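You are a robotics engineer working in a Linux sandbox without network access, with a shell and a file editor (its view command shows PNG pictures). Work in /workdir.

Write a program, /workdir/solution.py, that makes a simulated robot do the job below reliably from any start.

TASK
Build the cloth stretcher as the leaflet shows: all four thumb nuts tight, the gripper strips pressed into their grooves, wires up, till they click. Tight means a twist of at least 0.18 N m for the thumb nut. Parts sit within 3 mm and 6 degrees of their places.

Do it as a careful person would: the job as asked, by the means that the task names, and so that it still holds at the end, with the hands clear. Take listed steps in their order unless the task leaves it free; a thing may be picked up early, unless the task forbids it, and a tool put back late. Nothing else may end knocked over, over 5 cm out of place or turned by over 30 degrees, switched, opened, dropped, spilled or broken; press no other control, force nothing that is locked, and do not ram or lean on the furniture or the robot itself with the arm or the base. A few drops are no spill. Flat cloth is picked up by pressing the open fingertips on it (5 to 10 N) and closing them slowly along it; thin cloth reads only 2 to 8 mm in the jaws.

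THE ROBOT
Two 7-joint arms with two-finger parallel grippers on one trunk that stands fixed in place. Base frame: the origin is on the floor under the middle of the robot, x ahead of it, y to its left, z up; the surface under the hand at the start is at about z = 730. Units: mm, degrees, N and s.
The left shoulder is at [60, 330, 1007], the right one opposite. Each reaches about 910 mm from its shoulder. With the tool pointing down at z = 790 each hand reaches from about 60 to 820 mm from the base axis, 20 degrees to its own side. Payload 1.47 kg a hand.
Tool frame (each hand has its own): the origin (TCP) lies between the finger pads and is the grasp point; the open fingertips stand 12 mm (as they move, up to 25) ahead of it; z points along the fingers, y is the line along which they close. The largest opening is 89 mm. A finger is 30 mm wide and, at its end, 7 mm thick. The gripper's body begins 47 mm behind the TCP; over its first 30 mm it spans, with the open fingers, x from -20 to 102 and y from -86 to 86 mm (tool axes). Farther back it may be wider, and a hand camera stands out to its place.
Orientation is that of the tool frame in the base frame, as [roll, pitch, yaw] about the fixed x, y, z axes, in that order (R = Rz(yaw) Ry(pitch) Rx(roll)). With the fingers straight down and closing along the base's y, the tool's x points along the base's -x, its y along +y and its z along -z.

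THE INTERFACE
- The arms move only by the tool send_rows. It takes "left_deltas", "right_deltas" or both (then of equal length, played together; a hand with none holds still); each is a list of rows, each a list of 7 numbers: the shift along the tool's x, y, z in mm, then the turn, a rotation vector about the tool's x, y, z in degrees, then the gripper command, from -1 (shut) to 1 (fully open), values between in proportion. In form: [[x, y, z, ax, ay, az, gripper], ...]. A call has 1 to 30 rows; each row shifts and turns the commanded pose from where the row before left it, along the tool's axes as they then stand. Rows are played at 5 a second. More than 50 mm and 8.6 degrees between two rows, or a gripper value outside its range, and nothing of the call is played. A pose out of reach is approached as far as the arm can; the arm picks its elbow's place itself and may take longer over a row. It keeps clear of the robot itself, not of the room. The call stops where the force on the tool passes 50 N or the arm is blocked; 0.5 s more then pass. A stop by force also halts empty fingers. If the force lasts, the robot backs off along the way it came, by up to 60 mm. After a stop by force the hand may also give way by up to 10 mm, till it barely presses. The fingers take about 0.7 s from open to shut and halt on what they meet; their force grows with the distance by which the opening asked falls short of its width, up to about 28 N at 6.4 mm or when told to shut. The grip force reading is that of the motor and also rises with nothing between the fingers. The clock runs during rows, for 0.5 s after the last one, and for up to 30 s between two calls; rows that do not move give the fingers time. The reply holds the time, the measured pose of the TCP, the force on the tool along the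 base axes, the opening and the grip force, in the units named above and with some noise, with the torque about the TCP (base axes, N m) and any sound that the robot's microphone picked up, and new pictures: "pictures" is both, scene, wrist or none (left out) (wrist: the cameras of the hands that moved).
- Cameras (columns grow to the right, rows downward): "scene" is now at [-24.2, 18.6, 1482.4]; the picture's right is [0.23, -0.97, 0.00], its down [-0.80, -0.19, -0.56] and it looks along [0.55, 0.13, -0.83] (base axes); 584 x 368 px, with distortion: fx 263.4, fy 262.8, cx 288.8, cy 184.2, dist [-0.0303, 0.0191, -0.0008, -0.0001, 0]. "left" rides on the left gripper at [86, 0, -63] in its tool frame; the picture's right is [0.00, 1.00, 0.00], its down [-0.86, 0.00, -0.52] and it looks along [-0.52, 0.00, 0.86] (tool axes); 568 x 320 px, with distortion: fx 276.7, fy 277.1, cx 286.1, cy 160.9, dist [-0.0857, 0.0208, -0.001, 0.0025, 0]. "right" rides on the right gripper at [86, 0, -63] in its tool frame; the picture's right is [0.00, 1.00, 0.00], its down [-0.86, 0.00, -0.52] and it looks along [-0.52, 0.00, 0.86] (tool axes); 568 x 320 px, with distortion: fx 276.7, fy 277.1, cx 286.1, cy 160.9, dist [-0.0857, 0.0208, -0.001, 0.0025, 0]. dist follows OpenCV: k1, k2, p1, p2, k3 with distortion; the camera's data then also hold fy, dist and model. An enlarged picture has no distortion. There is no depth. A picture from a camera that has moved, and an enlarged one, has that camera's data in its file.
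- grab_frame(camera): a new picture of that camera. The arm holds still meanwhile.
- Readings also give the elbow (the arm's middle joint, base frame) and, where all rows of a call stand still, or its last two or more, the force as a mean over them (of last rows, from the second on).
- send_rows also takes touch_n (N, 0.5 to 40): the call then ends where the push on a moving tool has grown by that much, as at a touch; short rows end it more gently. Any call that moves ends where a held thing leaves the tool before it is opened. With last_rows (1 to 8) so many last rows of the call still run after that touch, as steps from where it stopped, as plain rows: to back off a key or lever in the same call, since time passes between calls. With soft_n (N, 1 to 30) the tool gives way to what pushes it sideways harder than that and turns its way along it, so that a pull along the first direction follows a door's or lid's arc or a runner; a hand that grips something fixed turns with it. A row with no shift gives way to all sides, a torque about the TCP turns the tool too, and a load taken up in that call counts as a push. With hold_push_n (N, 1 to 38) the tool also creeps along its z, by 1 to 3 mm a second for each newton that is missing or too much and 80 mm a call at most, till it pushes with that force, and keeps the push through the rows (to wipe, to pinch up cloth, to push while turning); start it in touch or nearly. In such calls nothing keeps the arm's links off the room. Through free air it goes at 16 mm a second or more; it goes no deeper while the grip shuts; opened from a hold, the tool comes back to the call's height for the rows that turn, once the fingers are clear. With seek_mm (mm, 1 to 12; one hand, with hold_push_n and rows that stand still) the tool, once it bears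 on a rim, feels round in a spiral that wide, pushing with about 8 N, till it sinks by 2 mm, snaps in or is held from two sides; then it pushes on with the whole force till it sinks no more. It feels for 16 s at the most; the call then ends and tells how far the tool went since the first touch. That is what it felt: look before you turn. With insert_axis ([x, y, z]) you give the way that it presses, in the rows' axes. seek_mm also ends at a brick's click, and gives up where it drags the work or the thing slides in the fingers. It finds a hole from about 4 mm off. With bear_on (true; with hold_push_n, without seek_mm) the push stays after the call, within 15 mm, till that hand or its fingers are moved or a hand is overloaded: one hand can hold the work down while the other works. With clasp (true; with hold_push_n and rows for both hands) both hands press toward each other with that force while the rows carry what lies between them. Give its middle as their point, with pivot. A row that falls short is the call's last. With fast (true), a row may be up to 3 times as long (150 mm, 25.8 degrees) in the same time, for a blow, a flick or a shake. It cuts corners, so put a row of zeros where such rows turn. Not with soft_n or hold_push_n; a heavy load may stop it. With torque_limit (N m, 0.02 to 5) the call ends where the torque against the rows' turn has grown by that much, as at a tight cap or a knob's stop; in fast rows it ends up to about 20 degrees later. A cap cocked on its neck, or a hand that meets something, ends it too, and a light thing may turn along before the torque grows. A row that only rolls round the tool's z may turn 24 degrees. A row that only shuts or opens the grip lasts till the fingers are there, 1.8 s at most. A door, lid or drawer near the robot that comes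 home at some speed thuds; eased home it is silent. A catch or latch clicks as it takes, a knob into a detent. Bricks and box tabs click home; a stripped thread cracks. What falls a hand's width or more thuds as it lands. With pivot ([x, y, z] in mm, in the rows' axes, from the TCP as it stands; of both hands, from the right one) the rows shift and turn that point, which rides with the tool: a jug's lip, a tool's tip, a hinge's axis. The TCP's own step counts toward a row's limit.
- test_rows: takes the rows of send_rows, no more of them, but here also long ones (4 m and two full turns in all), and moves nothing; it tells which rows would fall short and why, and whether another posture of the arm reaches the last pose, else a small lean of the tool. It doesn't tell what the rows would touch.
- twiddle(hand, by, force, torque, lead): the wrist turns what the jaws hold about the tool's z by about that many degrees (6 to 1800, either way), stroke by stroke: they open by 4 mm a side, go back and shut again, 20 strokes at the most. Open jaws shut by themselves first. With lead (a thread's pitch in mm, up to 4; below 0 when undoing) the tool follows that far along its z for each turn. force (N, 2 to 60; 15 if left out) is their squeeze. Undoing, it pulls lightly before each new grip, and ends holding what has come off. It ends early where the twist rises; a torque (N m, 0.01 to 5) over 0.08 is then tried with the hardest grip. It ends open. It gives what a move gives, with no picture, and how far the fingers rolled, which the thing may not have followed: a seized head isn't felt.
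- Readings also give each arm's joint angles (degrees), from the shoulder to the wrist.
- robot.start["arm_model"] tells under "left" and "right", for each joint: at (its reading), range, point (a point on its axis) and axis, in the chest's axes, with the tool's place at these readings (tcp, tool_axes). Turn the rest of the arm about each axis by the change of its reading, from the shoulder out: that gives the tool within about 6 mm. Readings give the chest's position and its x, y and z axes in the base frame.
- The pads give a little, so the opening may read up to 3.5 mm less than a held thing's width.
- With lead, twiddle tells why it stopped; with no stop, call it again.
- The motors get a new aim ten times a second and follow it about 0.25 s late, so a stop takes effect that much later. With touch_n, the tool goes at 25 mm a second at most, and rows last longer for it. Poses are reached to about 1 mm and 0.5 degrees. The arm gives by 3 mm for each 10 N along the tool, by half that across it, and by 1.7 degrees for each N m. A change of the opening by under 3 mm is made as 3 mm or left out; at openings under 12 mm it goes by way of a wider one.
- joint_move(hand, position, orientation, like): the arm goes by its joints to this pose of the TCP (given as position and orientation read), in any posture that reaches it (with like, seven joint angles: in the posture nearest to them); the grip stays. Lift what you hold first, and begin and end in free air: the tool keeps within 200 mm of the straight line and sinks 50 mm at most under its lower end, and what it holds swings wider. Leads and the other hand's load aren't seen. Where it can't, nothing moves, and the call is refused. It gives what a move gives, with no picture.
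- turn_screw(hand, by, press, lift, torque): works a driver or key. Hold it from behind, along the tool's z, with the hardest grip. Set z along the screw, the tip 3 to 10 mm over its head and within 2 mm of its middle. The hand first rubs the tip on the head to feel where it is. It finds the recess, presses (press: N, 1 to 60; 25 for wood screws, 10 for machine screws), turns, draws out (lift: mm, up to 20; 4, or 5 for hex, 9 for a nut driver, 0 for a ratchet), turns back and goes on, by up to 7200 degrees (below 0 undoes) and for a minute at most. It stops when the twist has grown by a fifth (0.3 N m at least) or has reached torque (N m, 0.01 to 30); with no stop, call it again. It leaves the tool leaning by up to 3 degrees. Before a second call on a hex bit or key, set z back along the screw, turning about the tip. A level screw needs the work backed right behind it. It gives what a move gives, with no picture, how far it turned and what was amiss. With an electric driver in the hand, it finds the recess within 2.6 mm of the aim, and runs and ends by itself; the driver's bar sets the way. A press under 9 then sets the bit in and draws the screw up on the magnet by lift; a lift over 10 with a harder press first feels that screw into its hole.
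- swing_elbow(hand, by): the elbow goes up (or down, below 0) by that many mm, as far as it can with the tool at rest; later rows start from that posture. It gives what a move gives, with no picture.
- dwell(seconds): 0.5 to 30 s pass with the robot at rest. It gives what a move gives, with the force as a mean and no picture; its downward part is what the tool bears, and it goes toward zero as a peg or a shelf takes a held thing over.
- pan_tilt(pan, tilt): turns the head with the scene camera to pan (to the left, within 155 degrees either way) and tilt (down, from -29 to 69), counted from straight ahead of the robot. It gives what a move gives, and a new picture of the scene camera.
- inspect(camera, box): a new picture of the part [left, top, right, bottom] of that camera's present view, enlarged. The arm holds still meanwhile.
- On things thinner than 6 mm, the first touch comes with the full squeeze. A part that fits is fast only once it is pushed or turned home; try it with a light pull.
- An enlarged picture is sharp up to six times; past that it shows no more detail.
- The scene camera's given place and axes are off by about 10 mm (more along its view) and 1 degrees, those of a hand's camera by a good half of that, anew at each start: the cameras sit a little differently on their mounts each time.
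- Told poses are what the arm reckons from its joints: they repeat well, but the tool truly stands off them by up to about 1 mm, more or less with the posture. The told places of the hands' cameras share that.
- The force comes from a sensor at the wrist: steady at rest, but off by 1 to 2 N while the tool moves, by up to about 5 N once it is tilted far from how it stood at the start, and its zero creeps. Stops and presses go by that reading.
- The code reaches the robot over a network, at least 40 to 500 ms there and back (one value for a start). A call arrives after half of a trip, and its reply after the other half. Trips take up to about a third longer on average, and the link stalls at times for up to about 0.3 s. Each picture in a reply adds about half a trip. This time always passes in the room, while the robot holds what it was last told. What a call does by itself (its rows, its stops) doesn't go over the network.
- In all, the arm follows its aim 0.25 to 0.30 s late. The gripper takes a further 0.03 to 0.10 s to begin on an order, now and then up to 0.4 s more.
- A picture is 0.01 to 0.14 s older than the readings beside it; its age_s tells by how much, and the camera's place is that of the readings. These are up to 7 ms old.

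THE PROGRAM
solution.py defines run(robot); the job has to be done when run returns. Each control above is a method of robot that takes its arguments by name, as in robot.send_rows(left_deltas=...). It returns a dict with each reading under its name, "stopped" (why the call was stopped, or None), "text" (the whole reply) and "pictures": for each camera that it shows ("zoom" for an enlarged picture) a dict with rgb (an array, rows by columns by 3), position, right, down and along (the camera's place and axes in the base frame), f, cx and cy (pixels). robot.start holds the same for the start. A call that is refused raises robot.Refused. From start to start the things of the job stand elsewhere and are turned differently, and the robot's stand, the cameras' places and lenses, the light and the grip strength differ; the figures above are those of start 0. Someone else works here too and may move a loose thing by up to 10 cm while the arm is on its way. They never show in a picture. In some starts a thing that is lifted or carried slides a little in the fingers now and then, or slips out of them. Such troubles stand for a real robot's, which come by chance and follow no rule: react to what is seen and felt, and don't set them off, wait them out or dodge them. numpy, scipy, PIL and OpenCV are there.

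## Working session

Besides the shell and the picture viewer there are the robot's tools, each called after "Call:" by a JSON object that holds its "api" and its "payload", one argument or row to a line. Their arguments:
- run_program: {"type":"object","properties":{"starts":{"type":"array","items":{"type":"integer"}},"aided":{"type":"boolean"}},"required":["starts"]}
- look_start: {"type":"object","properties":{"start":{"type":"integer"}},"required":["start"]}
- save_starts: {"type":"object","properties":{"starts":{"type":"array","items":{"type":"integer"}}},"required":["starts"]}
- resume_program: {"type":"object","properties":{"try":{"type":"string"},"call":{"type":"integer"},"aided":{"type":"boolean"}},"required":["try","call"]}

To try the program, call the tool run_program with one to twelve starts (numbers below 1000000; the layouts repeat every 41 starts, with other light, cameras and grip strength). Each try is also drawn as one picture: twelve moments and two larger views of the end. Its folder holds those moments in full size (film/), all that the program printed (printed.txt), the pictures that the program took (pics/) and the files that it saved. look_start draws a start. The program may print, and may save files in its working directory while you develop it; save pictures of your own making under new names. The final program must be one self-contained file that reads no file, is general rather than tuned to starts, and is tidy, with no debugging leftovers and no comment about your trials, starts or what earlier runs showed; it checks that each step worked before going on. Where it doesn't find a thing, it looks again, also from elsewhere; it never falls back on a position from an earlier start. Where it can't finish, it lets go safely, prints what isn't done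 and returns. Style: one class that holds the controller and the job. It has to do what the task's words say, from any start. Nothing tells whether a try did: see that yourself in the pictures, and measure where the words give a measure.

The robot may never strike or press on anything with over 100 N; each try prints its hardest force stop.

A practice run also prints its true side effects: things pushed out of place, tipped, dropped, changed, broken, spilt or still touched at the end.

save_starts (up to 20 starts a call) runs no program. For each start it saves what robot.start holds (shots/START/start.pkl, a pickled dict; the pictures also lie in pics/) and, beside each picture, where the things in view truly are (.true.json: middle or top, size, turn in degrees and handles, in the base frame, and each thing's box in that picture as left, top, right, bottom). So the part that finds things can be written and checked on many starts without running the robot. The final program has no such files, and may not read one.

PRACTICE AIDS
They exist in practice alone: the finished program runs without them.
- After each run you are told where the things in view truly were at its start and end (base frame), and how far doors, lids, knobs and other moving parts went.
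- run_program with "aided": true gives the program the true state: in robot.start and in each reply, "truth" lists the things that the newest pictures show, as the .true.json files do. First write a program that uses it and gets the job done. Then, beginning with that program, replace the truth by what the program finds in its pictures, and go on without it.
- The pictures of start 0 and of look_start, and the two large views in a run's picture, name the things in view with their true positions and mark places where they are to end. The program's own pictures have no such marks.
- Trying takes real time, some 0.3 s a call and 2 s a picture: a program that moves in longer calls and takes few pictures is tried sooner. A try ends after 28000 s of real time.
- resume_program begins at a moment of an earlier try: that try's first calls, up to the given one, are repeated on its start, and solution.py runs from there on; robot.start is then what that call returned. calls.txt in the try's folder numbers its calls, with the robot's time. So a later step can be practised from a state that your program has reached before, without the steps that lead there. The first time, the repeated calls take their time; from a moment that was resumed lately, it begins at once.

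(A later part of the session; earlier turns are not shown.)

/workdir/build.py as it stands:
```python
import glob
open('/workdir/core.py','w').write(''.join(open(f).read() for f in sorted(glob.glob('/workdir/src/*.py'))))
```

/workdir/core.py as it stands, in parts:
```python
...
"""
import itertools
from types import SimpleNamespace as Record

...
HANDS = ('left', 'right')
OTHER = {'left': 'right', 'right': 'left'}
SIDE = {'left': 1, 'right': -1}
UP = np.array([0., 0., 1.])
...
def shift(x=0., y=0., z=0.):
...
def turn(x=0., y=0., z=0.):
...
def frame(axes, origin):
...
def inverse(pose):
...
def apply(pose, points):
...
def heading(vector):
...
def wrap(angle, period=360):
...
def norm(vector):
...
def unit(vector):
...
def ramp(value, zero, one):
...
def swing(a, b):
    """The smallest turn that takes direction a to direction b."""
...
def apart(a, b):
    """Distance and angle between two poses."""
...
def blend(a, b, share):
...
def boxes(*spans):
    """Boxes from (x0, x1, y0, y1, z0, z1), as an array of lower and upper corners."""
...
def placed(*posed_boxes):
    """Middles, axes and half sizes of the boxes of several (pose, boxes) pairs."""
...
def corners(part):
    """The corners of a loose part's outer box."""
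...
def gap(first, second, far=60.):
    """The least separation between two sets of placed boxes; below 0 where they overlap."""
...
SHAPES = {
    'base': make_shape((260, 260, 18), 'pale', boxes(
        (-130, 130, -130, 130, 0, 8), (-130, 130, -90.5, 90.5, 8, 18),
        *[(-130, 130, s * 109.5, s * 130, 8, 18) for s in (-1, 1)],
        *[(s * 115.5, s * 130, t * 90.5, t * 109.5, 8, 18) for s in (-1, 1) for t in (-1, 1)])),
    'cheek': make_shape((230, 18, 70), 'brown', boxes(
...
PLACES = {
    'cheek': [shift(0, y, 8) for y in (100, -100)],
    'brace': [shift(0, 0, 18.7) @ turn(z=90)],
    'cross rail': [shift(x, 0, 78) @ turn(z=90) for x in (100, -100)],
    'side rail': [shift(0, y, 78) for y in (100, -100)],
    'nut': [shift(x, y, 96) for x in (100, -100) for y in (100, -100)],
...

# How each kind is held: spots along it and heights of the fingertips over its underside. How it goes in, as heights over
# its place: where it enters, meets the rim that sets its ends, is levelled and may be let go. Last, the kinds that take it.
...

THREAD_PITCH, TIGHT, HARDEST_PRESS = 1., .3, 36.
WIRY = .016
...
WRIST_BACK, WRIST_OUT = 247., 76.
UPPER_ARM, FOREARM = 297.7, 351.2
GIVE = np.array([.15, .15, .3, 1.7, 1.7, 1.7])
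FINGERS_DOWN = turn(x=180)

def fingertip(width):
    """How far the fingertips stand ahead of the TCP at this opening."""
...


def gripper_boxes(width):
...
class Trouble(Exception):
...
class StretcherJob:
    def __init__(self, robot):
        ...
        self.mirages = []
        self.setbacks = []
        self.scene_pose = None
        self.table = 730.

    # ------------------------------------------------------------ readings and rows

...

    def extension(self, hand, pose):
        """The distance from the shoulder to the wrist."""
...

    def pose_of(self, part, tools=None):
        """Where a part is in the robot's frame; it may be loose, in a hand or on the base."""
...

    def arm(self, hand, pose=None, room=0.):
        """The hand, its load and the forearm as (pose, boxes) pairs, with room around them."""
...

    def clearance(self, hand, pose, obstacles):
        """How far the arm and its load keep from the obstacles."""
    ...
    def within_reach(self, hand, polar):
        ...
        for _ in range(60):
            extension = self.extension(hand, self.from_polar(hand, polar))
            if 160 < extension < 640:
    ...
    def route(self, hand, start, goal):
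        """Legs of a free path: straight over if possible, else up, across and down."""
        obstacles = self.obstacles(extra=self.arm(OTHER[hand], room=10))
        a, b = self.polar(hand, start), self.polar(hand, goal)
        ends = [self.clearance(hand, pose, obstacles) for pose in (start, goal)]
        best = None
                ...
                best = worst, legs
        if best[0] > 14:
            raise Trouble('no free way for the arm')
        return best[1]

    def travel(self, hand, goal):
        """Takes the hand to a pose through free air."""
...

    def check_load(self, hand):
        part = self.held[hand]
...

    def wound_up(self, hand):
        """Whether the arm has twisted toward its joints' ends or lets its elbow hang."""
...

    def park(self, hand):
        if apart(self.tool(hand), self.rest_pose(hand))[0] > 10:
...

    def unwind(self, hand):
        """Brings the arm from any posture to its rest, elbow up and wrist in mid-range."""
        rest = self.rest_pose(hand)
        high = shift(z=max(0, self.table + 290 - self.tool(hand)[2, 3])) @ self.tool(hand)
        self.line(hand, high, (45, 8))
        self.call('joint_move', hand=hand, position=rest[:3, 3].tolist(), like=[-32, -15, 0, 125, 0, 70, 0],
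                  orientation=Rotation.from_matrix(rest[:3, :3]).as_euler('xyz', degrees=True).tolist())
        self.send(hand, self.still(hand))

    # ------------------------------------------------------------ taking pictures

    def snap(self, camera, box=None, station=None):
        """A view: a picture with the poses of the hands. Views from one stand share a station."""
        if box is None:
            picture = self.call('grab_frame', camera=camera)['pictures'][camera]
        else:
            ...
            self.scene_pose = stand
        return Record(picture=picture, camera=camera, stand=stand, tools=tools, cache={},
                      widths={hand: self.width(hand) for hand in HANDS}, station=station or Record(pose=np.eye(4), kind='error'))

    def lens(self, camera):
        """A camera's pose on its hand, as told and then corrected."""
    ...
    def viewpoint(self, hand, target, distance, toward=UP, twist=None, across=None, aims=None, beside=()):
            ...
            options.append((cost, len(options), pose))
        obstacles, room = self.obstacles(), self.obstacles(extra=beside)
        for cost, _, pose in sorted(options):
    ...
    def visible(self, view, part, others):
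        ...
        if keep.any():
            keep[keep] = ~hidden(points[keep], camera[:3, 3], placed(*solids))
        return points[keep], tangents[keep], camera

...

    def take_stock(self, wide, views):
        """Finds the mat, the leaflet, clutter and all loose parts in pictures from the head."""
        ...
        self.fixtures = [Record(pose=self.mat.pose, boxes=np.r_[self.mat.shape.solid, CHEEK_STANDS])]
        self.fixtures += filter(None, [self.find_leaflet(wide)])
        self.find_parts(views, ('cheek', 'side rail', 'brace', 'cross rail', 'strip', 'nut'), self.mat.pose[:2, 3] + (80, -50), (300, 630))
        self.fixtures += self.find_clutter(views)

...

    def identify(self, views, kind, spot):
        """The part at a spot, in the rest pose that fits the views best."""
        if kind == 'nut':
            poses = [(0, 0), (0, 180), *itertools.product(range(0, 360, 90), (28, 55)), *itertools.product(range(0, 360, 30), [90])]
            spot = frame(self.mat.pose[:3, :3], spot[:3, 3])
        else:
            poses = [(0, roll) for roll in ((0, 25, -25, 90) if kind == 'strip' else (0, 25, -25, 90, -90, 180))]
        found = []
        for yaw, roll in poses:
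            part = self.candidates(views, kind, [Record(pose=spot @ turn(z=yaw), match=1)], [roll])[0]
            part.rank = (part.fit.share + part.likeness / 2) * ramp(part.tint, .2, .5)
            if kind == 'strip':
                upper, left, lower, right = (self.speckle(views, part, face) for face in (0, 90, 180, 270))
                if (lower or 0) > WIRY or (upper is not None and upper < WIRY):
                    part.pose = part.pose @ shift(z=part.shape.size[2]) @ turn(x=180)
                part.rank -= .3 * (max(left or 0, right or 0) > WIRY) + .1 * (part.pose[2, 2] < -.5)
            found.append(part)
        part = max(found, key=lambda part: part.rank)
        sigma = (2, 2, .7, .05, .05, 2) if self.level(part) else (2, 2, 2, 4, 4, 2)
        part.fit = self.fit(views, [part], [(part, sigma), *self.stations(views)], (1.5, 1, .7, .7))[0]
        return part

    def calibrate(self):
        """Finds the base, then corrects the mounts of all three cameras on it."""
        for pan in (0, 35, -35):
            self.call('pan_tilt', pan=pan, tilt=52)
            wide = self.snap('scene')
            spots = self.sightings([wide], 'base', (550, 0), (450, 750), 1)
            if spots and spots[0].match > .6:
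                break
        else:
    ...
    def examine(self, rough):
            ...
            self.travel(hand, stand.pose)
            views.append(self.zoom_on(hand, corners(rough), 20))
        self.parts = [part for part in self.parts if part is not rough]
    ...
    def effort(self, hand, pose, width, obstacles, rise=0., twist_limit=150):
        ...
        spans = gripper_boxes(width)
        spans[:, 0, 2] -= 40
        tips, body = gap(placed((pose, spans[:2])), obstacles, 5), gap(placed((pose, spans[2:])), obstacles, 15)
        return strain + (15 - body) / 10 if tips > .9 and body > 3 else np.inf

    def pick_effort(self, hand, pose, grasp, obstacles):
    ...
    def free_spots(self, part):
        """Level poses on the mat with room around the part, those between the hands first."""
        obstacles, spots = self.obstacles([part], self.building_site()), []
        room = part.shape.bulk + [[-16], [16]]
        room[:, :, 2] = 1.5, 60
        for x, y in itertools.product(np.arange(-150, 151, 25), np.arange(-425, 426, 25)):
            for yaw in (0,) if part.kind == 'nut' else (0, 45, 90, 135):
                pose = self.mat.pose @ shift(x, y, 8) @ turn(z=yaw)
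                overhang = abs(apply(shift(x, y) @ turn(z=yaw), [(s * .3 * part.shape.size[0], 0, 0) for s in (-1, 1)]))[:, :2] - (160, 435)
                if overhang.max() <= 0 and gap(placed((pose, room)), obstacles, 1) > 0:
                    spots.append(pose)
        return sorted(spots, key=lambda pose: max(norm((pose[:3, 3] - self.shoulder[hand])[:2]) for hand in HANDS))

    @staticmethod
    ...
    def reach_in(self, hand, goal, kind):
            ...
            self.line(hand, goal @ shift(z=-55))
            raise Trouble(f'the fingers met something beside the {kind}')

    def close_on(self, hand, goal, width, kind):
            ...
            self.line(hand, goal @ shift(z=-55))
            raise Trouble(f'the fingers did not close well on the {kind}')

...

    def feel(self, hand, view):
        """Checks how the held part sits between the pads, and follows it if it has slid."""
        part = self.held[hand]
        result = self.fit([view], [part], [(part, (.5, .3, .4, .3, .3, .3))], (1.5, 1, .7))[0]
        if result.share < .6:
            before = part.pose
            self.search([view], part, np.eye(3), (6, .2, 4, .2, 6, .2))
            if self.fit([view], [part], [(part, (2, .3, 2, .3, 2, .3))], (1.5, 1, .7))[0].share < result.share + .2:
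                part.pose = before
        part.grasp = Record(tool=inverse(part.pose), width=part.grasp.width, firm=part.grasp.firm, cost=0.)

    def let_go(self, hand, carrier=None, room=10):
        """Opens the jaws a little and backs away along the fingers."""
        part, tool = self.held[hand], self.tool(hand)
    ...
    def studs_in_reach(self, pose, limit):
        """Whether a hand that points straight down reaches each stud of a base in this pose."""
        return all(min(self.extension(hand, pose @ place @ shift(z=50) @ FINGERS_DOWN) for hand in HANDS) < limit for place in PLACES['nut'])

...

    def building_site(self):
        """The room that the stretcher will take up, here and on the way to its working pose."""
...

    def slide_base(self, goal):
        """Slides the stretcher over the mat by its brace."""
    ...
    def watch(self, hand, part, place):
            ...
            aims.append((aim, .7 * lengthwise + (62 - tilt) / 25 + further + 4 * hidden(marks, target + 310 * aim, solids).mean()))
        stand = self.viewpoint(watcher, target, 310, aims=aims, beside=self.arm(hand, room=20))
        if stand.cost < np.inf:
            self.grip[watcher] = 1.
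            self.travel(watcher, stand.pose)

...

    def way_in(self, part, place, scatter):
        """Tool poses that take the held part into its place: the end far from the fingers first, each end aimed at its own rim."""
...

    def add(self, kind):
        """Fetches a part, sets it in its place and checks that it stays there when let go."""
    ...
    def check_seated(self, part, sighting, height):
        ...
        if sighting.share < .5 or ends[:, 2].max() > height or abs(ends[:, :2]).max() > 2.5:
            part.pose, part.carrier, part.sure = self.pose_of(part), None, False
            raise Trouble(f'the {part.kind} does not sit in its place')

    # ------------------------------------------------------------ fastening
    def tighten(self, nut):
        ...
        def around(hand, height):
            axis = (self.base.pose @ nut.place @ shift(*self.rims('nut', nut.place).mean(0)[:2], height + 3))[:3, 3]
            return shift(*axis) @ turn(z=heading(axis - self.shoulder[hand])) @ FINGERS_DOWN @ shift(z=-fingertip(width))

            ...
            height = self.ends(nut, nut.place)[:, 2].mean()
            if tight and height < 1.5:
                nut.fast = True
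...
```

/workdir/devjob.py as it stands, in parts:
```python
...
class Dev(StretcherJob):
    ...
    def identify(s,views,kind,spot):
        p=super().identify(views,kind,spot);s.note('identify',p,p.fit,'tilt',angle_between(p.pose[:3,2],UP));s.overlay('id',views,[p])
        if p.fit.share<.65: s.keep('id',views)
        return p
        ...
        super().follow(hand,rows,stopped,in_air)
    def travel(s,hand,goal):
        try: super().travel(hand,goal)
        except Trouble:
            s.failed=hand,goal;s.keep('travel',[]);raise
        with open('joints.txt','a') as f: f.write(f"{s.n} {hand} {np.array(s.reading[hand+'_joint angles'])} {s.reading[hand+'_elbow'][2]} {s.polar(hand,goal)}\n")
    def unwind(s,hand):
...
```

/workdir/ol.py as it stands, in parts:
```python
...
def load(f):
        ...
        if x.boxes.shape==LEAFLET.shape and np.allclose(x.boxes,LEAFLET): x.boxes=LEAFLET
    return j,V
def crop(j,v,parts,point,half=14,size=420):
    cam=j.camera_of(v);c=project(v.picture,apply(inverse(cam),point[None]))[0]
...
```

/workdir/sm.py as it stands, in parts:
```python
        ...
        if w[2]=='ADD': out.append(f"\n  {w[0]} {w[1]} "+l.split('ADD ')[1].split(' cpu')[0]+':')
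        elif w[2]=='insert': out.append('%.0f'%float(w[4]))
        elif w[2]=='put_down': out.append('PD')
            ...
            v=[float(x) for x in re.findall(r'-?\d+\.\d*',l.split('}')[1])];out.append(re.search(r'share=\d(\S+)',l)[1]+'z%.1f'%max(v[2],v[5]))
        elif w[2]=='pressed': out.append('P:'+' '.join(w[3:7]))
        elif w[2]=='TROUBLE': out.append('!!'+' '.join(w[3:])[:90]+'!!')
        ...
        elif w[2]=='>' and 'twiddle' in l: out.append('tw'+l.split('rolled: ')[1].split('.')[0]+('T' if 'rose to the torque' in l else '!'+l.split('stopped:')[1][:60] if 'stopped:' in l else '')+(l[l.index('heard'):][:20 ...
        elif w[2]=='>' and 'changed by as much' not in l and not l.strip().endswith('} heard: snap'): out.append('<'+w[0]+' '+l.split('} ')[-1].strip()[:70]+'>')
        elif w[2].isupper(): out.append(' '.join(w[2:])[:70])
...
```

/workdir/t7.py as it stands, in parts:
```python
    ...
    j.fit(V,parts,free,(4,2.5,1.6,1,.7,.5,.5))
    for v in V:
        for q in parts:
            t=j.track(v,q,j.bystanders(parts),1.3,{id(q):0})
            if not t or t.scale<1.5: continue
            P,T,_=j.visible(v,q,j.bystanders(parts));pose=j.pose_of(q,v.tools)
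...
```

```bash
cd /workdir && cat ed.py && cat > e1.py <<'E'
from ed import *
# ---- arm
sub(C,"""        self.setbacks = []
""","""        self.setbacks = []
        self.dead_ends = []
""")
sub(C,"""        self.table = 730.
""","""        self.table = 730.
        self.parked = {hand: placed(*self.whole_arm(hand, self.rest_pose(hand), 25)) for hand in HANDS}
""")
cut(C,"    def extension(self","    def pose_of(",'''    def wrist(self, hand, pose):
        """Where the wrist is, from the shoulder."""
        along = pose[:3, 2]
        out = pose[:3, 3] - WRIST_BACK * along - self.shoulder[hand]
        bent = unit(out * (1, 1, 0)) + .5 * UP
        return out - WRIST_OUT * unit(bent - along * (bent @ along))

    def wrist_bend(self, hand, pose):
        """How far the tool is bent down and sideways from the forearm, as sines, with the elbow up."""
        wrist = self.wrist(hand, pose)
        forearm = wrist - elbow_for(wrist)
        level = unit(wrist * (1, 1, 0))
        slope = np.arctan2(forearm[2], forearm @ level) - np.radians(FOREARM_KINK)
        return pose[:3, 2] @ (np.sin(slope) * level - np.cos(slope) * UP), pose[:3, 2] @ (-level[1], level[0], 0)

    def strain(self, hand, pose, twist_limit=150):
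        """0 for an easy pose, rising to 1 at the limits of the arm, infinite beyond. Poses that have failed cost more."""
        extension, twist = norm(self.wrist(hand, pose)), abs(self.polar(hand, pose)[5])
        ahead = pose[0, 3] - WRIST_BACK * pose[0, 2]
        shares = (extension - 590) / 52, (215 - extension) / 65, (twist - twist_limit + 40) / 40, (230 - ahead) / 90
        if max(shares) > 1:
            return np.inf
        down, sideways = self.wrist_bend(hand, pose)
        failures = sum(other == hand and (np.array(apart(pose, failed)) < (70, 10)).all() for other, failed in self.dead_ends)
        return sum(max(share, 0) ** 2 for share in shares) + ramp(down, .3, 0) * (.5 + 4 * abs(sideways)) + 2.5 * failures

''')
cut(C,"    def arm(self","    def clearance(",'''    def elbow(self, hand, pose):
        if pose is None:
            return np.array(self.reading[hand + '_elbow'])
        return self.shoulder[hand] + elbow_for(self.wrist(hand, pose))

    def arm(self, hand, pose=None, room=0.):
        """The hand, the forearm and the load as (pose, boxes) pairs, with room around them; as they stand if no pose is given."""
        elbow, pose, load = self.elbow(hand, pose), self.tool(hand) if pose is None else pose, self.held[hand]
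        limbs = [(pose, gripper_boxes(self.width(hand))), limb(pose[:3, 3] - WRIST_BACK * pose[:3, 2], elbow)]
        limbs += [(pose @ load.pose, load.shape.bulk)] if load else []
        return [(where, spans + [[-room], [room]]) for where, spans in limbs]

    def whole_arm(self, hand, pose=None, room=0.):
        """The same with the upper arm and the column under the shoulder."""
        shoulder = self.shoulder[hand]
        limbs = limb(shoulder, self.elbow(hand, pose)), limb(shoulder, shoulder - 260 * UP)
        return self.arm(hand, pose, room) + [(where, spans + [[-room - 15], [room + 15]]) for where, spans in limbs]

''')
sub(C,"extension = self.extension(hand, self.from_polar(hand, polar))","extension = norm(self.wrist(hand, self.from_polar(hand, polar)))")
sub(C,"""self.obstacles(extra=self.arm(OTHER[hand], room=10))
        a, b = self.polar(hand, start), self.polar(hand, goal)
""","""self.obstacles(extra=self.whole_arm(OTHER[hand], room=10))
        a, b = self.polar(hand, start), self.polar(hand, goal)
        last_joint = SIDE[hand] * self.reading[hand + '_joint angles'][6]
        a[5] = last_joint + wrap(a[5] - last_joint)
""")
sub(C,"""        if best[0] > 14:
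            raise Trouble('no free way for the arm')
        return best[1]
""","""        return best[1] if best[0] < 14 else None
""")
cut(C,"    def travel(self","    def check_load(",'''    def travel(self, hand, goal, optional=False):
        """Takes the hand to a pose through free air. Toward an optional goal it goes as far as it gets."""
        if goal is None:
            raise Trouble(f'the {hand} hand has no free place to go')
        for attempt in range(1 if optional else 4):
            if attempt == 2 or self.wound_up(hand, goal):
                self.unwind(hand)
            legs = self.route(hand, self.aim[hand], goal)
            if legs:
                rows = [row for leg in legs for row in self.rows(hand, leg, (45, 14) if self.held[hand] else (65, 20))]
                stopped = self.send(hand, rows + self.still(hand), fast=True)['stopped']
                if (np.array(apart(self.tool(hand), goal)) < (2.5, 1.2)).all():
                    return
                if stopped and 'force' in stopped:
                    self.give_up(hand, goal, f'the {hand} hand met something on its way')
        if not optional:
            self.give_up(hand, goal, f'the {hand} hand does not reach its goal')

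    def give_up(self, hand, pose, why):
        self.dead_ends.append((hand, pose))
        raise Trouble(why)

''')
cut(C,"    def wound_up(self","    def park(",'''    def wound_up(self, hand, goal):
        """Whether the arm has twisted toward its joints' ends, or carries its elbow too far aside for this goal."""
        joints = np.array(self.reading[hand + '_joint angles'])
        aside = norm(self.elbow(hand, None) - self.elbow(hand, self.tool(hand)))
        straight = self.wrist_bend(hand, goal)[0] < .35
        return abs(joints[[0, 2, 4]]).max() > 140 or aside > (70 if straight else 220)

    def rest_pose(self, hand):
        return self.from_polar(hand, (330, 55 * SIDE[hand], self.table + 290, 0, 0, 0))

''')
s=open(C).read();s=s[:s.index("    def unwind(")]+'''    def unwind(self, hand):
        """Brings the arm from any posture to its rest, elbow up; a flipped wrist gets there by way of a stretched one."""
        def by_joints(pose):
            angles = Rotation.from_matrix(pose[:3, :3]).as_euler('xyz', degrees=True)
            with contextlib.suppress(Trouble):
                return self.call('joint_move', hand=hand, position=pose[:3, 3].tolist(), orientation=angles.tolist(), like=REST_JOINTS)

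        self.back_off(hand, shift(z=max(0, self.table + 290 - self.tool(hand)[2, 3])) @ self.tool(hand), (45, 8))
        for bearing in (10, -20, 40):
            if by_joints(self.rest_pose(hand)):
                break
            by_joints(self.from_polar(hand, (600, bearing * SIDE[hand], self.table + 420, 0, -80, 0)))
        self.send(hand, self.still(hand))

''';open(C,'w').write(s)
sub(H,"import itertools\n","import contextlib\nimport itertools\n")
sub(H,"UPPER_ARM, FOREARM = 297.7, 351.2\n","UPPER_ARM, FOREARM, FOREARM_KINK = 297.7, 351.2, 12.75\nREST_JOINTS = [-55, -15, 0, 125, 0, 70, 0]\n")
sub(H,"def fingertip(width):",'''def elbow_for(wrist):
    """Where the raised elbow is for a wrist; both from the shoulder."""
    along = unit(wrist)
    out = min((UPPER_ARM ** 2 - FOREARM ** 2 + wrist @ wrist) / (2 * norm(wrist)), UPPER_ARM)
    return out * along + unit(UP - along[2] * along) * np.sqrt(max(UPPER_ARM ** 2 - out ** 2, 0))


def limb(start, end):
    """The pose and box of an arm's link between two points."""
    return shift(*start) @ swing(UP + 1e-6, end - start), boxes((-45, 45, -45, 45, 0, norm(end - start)))


def fingertip(width):''')
# ---- views
sub(S,"""        return Record(picture=picture, camera=camera, stand=stand, tools=tools, cache={},
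""","""        limbs = [pair for hand in HANDS if hand != camera for pair in self.limbs(hand)]
        return Record(picture=picture, camera=camera, stand=stand, tools=tools, limbs=limbs, cache={},
""")
sub(S,"""    def lens(self""","""    def limbs(self, hand):
        \"\"\"The forearm and the upper arm, as they may hide things.\"\"\"
        elbow = self.elbow(hand, None)
        links = limb(apply(self.tool(hand), (0, 0, -WRIST_BACK)), elbow), limb(elbow, self.shoulder[hand])
        return [(where, spans + [[-25], [25]]) for where, spans in links]

    def lens(self""")
sub(S,"placed(*solids))\n        return points[keep]","placed(*solids, *view.limbs))\n        return points[keep]")
sub(S,"self.obstacles(), self.obstacles(extra=beside)","self.obstacles(), self.obstacles(extra=beside or self.whole_arm(OTHER[hand], self.rest_pose(OTHER[hand]), 10))")
# ---- picking
sub(P,"""        spans[:, 0, 2] -= 40
""","""        spans[:, 0, 2] -= 40
        if gap(placed((pose, spans)), self.parked[OTHER[hand]], 1) < 0:
            return np.inf
""")
sub(P,"raise Trouble(f'the fingers met something beside the {kind}')","self.give_up(hand, goal, f'the fingers met something beside the {kind}')")
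sub(P,"raise Trouble(f'the fingers did not close well on the {kind}')","self.give_up(hand, goal, f'the fingers did not close well on the {kind}')")
cut(P,"    def feel(self","    def let_go(",'''    def feel(self, hand, view):
        """Checks how the held part sits between the pads, and follows it if it has slid."""
        part = self.held[hand]
        share = self.fit([view], [part], [(part, (.6, .3, .6, .3, .3, .3))], (2, 1.4, 1, .7))[0].share
        for sigma in (1.5, 5):
            if share < .65:
                before = part.pose
                self.search([view], part, np.eye(3), (sigma, .2, .7 * sigma, .2, sigma, .2))
                better = self.fit([view], [part], [(part, (1, .3, 1, .3, 1, .3))], (1.5, 1, .7))[0].share
                share, part.pose = (better, part.pose) if better > share + .15 else (share, before)
        part.grasp = Record(tool=inverse(part.pose), width=part.grasp.width, firm=part.grasp.firm, cost=0.)

''')
sub(P,"""        for x, y in itertools.product(np.arange(-150, 151, 25), np.arange(-425, 426, 25)):
            for yaw in (0,) if part.kind == 'nut' else (0, 45, 90, 135):
                pose = self.mat.pose @ shift(x, y, 8) @ turn(z=yaw)
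                overhang = abs(apply(shift(x, y) @ turn(z=yaw), [(s * .3 * part.shape.size[0], 0, 0) for s in (-1, 1)]))[:, :2] - (160, 435)
                if overhang.max() <= 0 and gap(placed((pose, room)), obstacles, 1) > 0:
                    spots.append(pose)
        return sorted(spots, key=lambda pose: max(norm((pose[:3, 3] - self.shoulder[hand])[:2]) for hand in HANDS))
""","""        here = inverse(self.mat.pose) @ self.pose_of(part)
        nearby = [shift(*here[:2, 3]) @ turn(z=heading(here[:3, 0])) @ shift(0, y) for y in (14, -14, 11, -11, 20, -20)]
        grid = [shift(x, y) @ turn(z=yaw) for x in range(-150, 151, 25) for y in range(-425, 426, 25)
                for yaw in ((0,) if part.kind == 'nut' else (0, 45, 90, 135))]
        grid.sort(key=lambda spot: max(norm((apply(self.mat.pose, spot[:3, 3]) - self.shoulder[hand])[:2]) for hand in HANDS))
        for spot in (nearby if part.kind == 'brace' else []) + grid:
            pose = self.mat.pose @ shift(z=8) @ spot
            overhang = abs(apply(spot, [(s * .3 * part.shape.size[0], 0, 0) for s in (-1, 1)]))[:, :2] - (160, 435)
            if overhang.max() <= 0 and gap(placed((pose, room)), obstacles, 1) > 0:
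                spots.append(pose)
        return spots
""")
sub(P,"obstacles, spots = self.obstacles([part], self.building_site()), []","obstacles, spots = self.obstacles([part], self.building_site(part.kind)), []")
# ---- building
sub(B,"min(self.extension(hand, pose @ place @ shift(z=50) @ FINGERS_DOWN) for hand in HANDS)","min(norm(self.wrist(hand, pose @ place @ shift(z=50) @ FINGERS_DOWN)) for hand in HANDS)")
cut(B,"    def building_site(","    def slide_base(",'''    def building_site(self, kind):
        """The room that the stretcher takes up by the time this kind of part is due, on its way to the working pose too."""
        if kind in ('cheek', 'brace'):
            return [(self.base.pose @ place, SHAPES['cheek'].bulk) for place in PLACES['cheek']]
        goal = self.working_pose()
        return [(blend(self.base.pose, goal, share), FINISHED) for share in (0, .5, 1)]

    def hemmed_in(self, part, pose, site):
        """Whether a part in this pose is in the stretcher's way, or would be hard to take from beside it."""
        room = gap(placed((pose, part.shape.bulk)), placed(*site), 90)
        return room < 8 or (room < 90 and not any(plan.cost < 3 for plan in self.pick_plans(part, pose, site)))

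    def make_room(self):
        """Moves the parts that would be hemmed in, while they are still easy to take."""
        for part in self.loose():
            site = self.building_site(part.kind)
            if part.kind != 'cheek' and self.hemmed_in(part, part.pose, site):
                part = part if part.sure else self.examine(part)
                if self.hemmed_in(part, part.pose, site):
                    self.move_aside(part, lambda pose: not self.hemmed_in(part, pose, site))

''')
sub(B,"beside=self.arm(hand, room=20))","beside=self.whole_arm(hand, room=20))")
sub(B,"self.travel(watcher, stand.pose)","self.travel(watcher, stand.pose, optional=True)")
cut(B,"    def way_in(","    def add(",'''    def way_in(self, part, place, scatter=None):
        """Tool poses that take the held part into its place: the end far from the fingers first, each end aimed at its own rim.

        The aim is set off by scatter (along, and across at each end); without it, the way goes on from where the part is.
        """
        hold, half = HOLDS[part.kind], min(100, part.shape.size[0] / 2)
        first = int(part.grasp.tool[0, 3] < 0)
        drops = np.radians(hold.slope) * half * np.array([-1, 1]) * (2 * first - 1)
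        rims, ends = self.rims(part.kind, place), self.ends(part, place)
        top = min(hold.depth + 6, (ends[:, 2] + drops * ramp(ends[:, 2].mean(), hold.level - 3, hold.level)).max())
        marks = top, hold.rim + .5, hold.rim - .8, hold.rim - 5, hold.rim - 8, hold.level, hold.level - 3, -2.5
        heights = np.array(sorted((z for z in marks if -2.5 <= z <= top), reverse=True))
        settled = np.clip(rims[:, 0].mean(), -.5, .5)
        along = np.interp(heights - hold.rim, (-8, -5, -.8, .5), (settled, rims[1 - first, 0], rims[1 - first, 0], rims[first, 0]))
        along += ends[:, 0].mean() - along[0] if scatter is None else scatter[0]
        across = ends[:, 1] if scatter is None else rims[:, 1] + scatter[1:]
        yaw = np.degrees(np.diff(across)[0] / 2 / half) * (part.kind != 'nut')
        slopes = np.degrees(drops[1] / half) * ramp(heights, hold.level - 3, hold.level)
        return [self.base.pose @ place @ shift(x, across.mean(), z) @ turn(0, slope, yaw) @ inverse(part.pose)
                for x, z, slope in zip(along, heights, slopes)]

    def insert(self, hand, place):
        """Lowers the held part into its place. On a rim it feels round for the way in; failing that, it lifts and aims anew."""
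        part, hold, chance = self.held[hand], HOLDS[self.held[hand].kind], np.random.default_rng(0)
        before, move = np.inf, None
        for attempt in range(24):
            if self.sight(hand, part, place).share < .45:
                raise Trouble(f'the {part.kind} does not show well in the fingers')
            heights = self.ends(part, place)[:, 2]
            if heights.max() < hold.home:
                return
            if move and (move == 'aim' or before - heights.mean() > 1.5):
                move = 'push'
            else:
                move = 'feel' if move == 'push' and heights.min() > hold.home - 1 else 'aim'
            before = heights.mean()
            if move == 'feel':
                self.send(hand, self.still(hand, 5), hold_push_n=8, seek_mm=3, insert_axis=(-self.tool(hand)[2, :3]).tolist())
            elif move == 'push':
                self.lower(hand, self.way_in(part, place), 7)
            else:
                self.line(hand, shift(z=3) @ self.aim[hand], (3, 2))
                self.lower(hand, self.way_in(part, place, min(.1 * attempt, .8) * chance.standard_normal(3).clip(-2, 2)), 4)
            self.note('insert', attempt, self.ends(part, place)[:, 2].mean(), self.ends(part, place), self.rims(part.kind, place)[:, :2], self.load(hand), move)
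        raise Trouble(f'the {part.kind} does not go into its place')

    def lower(self, hand, path, force):
        self.line(hand, path[0], (4, 2))
        self.send(hand, self.rows(hand, [self.aim[hand], *path[1:]], (1.6, 1)) + self.still(hand), touch_n=force)

''')
cut(H,"# How each kind is held","THREAD_PITCH",'''# How each kind is held: spots along it and heights of the fingertips over its underside. How it goes in: its slope, and as heights
# over its place, where it enters, meets the rim that sets its ends, is levelled and may be let go. Last, the kinds that take it.
HOLDS = {kind: Record(spots=spots, heights=heights, slope=slope, depth=depth, rim=rim, level=level, home=home, seats=seats)
         for kind, spots, heights, slope, (depth, rim, level, home), seats in (
    ('cheek', (-26, 26, -55, 55), (35,), 1.6, (10, 10, 4.5, 2.5), ()),
    ('brace', (0, -28, 28, -55, 55), (15, 10, 22), 1.6, (60, 18, 12.5, 2.5), ('cheek',)),
    ('cross rail', (0, -25, 25, -55, 55), (3, 6, 9), 1.6, (30, 30, 21, 2.5), ('cheek',)),
    ('side rail', (0, -25, 25, -55, 55), (3, 6, 9), 1.6, (21, 21, 4.5, 2.5), ('cheek',)),
    ('nut', (0,), (2.5, 4.5, 7, 10), 0, (12, 12, 12, 9), ('cheek',)),
    ('strip', (0, -20, 20, -40, 40), (7, 3), .9, (5.5, 5.5, 4.5, 3.6), ('cross rail', 'side rail')))}

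''')
# ---- nut
sub(N,"turn(z=heading(axis - self.shoulder[hand]))","turn(z=heading(axis - self.shoulder[hand]) + 75)")
sub(N,"if tight and height < 1.5:","if tight and height < 2.5:")
sub(R,"""                step()
""","""                step()
                self.dead_ends.clear()
""")
# ---- finding
cut(F,"    def identify(self","    def calibrate(",'''    def identify(self, views, kind, spot):
        """The part at or about a spot, in the rest pose that fits the views best."""
        if kind == 'nut':
            spot = frame(self.mat.pose[:3, :3], spot[:3, 3])
            poses = [(0, 0), (0, 180), *itertools.product(range(0, 360, 90), (28, 55)), *itertools.product(range(0, 360, 30), [90])]
            further = [(shift(x, y) @ spot, roll) for x in (-12, 0, 12) for y in (-12, 0, 12) for roll in (0, 180)]
        else:
            poses = [(0, roll) for roll in ((0, 25, -25, 90) if kind == 'strip' else (0, 25, -25, 90, -90, 180))]
            further = [(spot @ shift(x, y) @ turn(z=yaw), 0) for x in (-55, -28, 0, 28, 55) for y in (-9, 0, 9) for yaw in (-13, -6, 0, 6, 13)]
        part = max((self.try_pose(views, kind, spot @ turn(z=yaw), roll) for yaw, roll in poses), key=lambda part: part.rank)
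        if part.fit.share < (.72 if kind == 'nut' else .8):
            lead = max((self.try_pose(views, kind, *guess) for guess in further), key=lambda part: part.rank)
            spot = shift(*apply(lead.pose, lead.shape.middle)) @ turn(z=heading(lead.pose[:3, 0]))
            part = max(part, lead, *[self.try_pose(views, kind, spot @ turn(z=yaw), roll) for yaw, roll in poses], key=lambda part: part.rank)
        sigma = (2, 2, .7, .05, .05, 2) if self.level(part) else (2, 2, 2, 4, 4, 2)
        part.fit = self.fit(views, [part], [(part, sigma), *self.stations(views)], (1.5, 1, .7, .7))[0]
        return part

    def try_pose(self, views, kind, spot, roll):
        """A part fitted from this spot and roll, with its rank among such tries. A strip's wires tell its upper side."""
        part = self.candidates(views, kind, [Record(pose=spot, match=1)], [roll])[0]
        part.rank = (part.fit.share + part.likeness / 2) * ramp(part.tint, .2, .5)
        if kind == 'strip':
            upper, left, lower, right = (self.speckle(views, part, face) for face in (0, 90, 180, 270))
            if (lower or 0) > WIRY or (upper is not None and upper < WIRY):
                part.pose = part.pose @ shift(z=part.shape.size[2]) @ turn(x=180)
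            part.rank -= .3 * (max(left or 0, right or 0) > WIRY) + .1 * (part.pose[2, 2] < -.5)
        return part

''')
sub(F,"views.append(self.zoom_on(hand, corners(rough), 20))","views.append(self.zoom_on(hand, corners(rough), 20 if rough.score > .8 or kind == 'nut' else 60))")
sub(F,"""        self.fixtures += filter(None, [self.find_leaflet(wide)])
""","""        self.fixtures += filter(None, [self.find_leaflet(wide)])
        self.find_seated(views)
""")
sub(F,"""    def take_stock(self""","""    def find_seated(self, views):
        \"\"\"Counts in the parts of the present step that show in their places without being known there.\"\"\"
        for kind in [kind for kind in PLACES if self.open_places(kind)][:1]:
            for place in self.open_places(kind):
                part = self.new_part(kind, place @ shift(z=4 if kind == 'nut' else 0))
                part.carrier, part.place = 'base', place
                near = self.showing(views, self.pose_of(part)[:3, 3], part.shape.size[0] / 2)
                result = self.fit(near, [part], [(part, (.5, .5, 2 if kind == 'nut' else .5, .2, .2, .2))], (2.5, 1.6, 1))[0]
                self.note('seated?', kind, result, self.tint(near, part))
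                if result.share > .7 and self.tint(near, part) > .5 and self.noted(self.mirages, kind, self.pose_of(part)) < 2:
                    part.sure = True
                    self.parts.append(part)

    def take_stock(self""")
sub(B,"""            part.pose, part.carrier, part.sure = self.pose_of(part), None, False
""","""            part.pose, part.carrier, part.sure = self.pose_of(part), None, False
            self.mirages.append((part.kind, part.pose[:3, 3]))
""")
E
python e1.py && python build.py && python -c "import core" && grep -n "extension(" core.py
python - <<'E'
import re
s=open('/workdir/devjob.py').read()
s=s.replace("""    def travel(s,hand,goal):
        try: super().travel(hand,goal)""","""    def travel(s,hand,goal,optional=False):
        try: super().travel(hand,goal,optional)""")
s=s.replace("{s.reading[hand+'_elbow'][2]} {s.polar(hand,goal)}","{s.reading[hand+'_elbow'][2]} {s.polar(hand,goal)} {norm(s.elbow(hand,None)-s.elbow(hand,s.tool(hand))):.0f} {np.array(s.wrist_bend(hand,goal))}")
s=s.replace("if p.fit.share<.65: s.keep('id',views)","s.keep('id',views)")
s=s.replace("p=super().identify(views,kind,spot);","s.spot=spot,kind;p=super().identify(views,kind,spot);")
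open('/workdir/devjob.py','w').write(s)
s=open('/workdir/ol.py').read()
s=s.replace("    return j,V\ndef crop","    for v in V:\n        if not hasattr(v,'limbs'): v.limbs=[]\n    return j,V\ndef crop")
open('/workdir/ol.py','w').write(s)
s=open('/workdir/sm.py').read()
s=s.replace("out.append('%.0f'%float(w[4]))","out.append({'aim':'','push':'p','feel':'f'}.get(w[-1],'')+'%.0f'%float(w[4]))")
s=s.replace("elif w[2]=='>' and 'changed by as much' not in l","elif w[2]=='>' and 'seek_mm' in l: out.append('' if 'sank and bears' in l else '('+l.split('|')[-1][-50:].strip()+')')\n        elif w[2]=='UNWIND': out.append('U')\n        elif w[2]=='>' and 'changed by as much' not in l")
s=s.replace("out.append('P:'+' '.join(w[3:7]))","out.append('P:'+w[3])").replace("""out.append('<'+w[0]+' '+l.split('} ')[-1].strip()[:70]+'>')""","""out.append('<'+w[0]+' '+re.sub(r'.*as the arm can: row \\d+ .row \\d+:','',l.split('} ')[-1].strip())[:60]+'>')""")
open('/workdir/sm.py','w').write(s)
E
cat > t11.py <<'E'
from ol import *
import time
for f in sorted(glob.glob('runs/024_start8/st/*_id.pkl')):
    j,V=load(f)
    n=int(f.split('/')[-1][:4])
    l=[l for l in open('runs/024_start8/log.txt') if l.startswith(f'{n} ') and 'identify' in l][0]
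    v=[float(x) for x in re.findall(r'-?\d+\.\d*',l.split('pose=')[1].split(']')[0])]
    P=shift(*v[:3])@turn(*v[3:]);spot=shift(*apply(P,SHAPES['strip'].middle))@turn(z=heading(P[:3,0]))
    t=time.time();p=j.identify(V,'strip',spot);print(n,v[:2],fmt(p),fmt(p.fit),'%.1f'%(time.time()-t))
E
python t11.py
```

```text
def sub(f,a,b,n=1):
    s=open(f).read();assert a in s,(f,a);open(f,'w').write(s.replace(a,b,n))
def cut(f,a,b,new):
    s=open(f).read();i=s.index(a);j=s.index(b,i) if b else len(s);open(f,'w').write(s[:i]+new+s[j:])
H,C,S,F,P,B,N,R=['/workdir/src/'+x+'.py' for x in ('00_head','10_class','20_see','30_find','40_pick','50_build','60_fasten','70_run')]
1301 [195.36, -230.94] {kind=strip pose=[ 210.86 -220.29  729.99   -0.     -0.     88.12] tint=0.98} {share=0.93 count=194} 2.4
1499 [216.43, -256.12] {kind=strip pose=[ 210.86 -220.37  730.07   -0.     -0.     88.15] tint=0.98} {share=0.95 count=158} 2.3
1697 [200.63, -221.48] {kind=strip pose=[ 209.62 -279.51  729.99    0.      0.     89.31] tint=0.92} {share=0.77 count=150} 2.5
1824 [741.86, -262.29] {kind=strip pose=[ 742.15 -262.65  737.95   42.    100.64  100.64] tint=0.99} {share=0.24 count=199} 2.2
1840 [202.58, -210.96] {kind=strip pose=[ 210.57 -220.82  729.5     0.     -0.     88.03] tint=0.99} {share=0.94 count=178} 2.5
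1860 [217.55, -281.26] {kind=strip pose=[ 210.73 -220.29  730.06   -0.     -0.     88.14] tint=0.97} {share=0.99 count=113} 2.4
1876 [216.33, -191.76] {kind=strip pose=[ 209.35 -221.21  729.94    0.     -0.     86.32] tint=0.96} {share=0.81 count=133} 0.2
1900 [199.12, -219.39] {kind=strip pose=[ 210.42 -220.8   729.72    0.     -0.     87.82] tint=0.98} {share=0.87 count=202} 2.6
```

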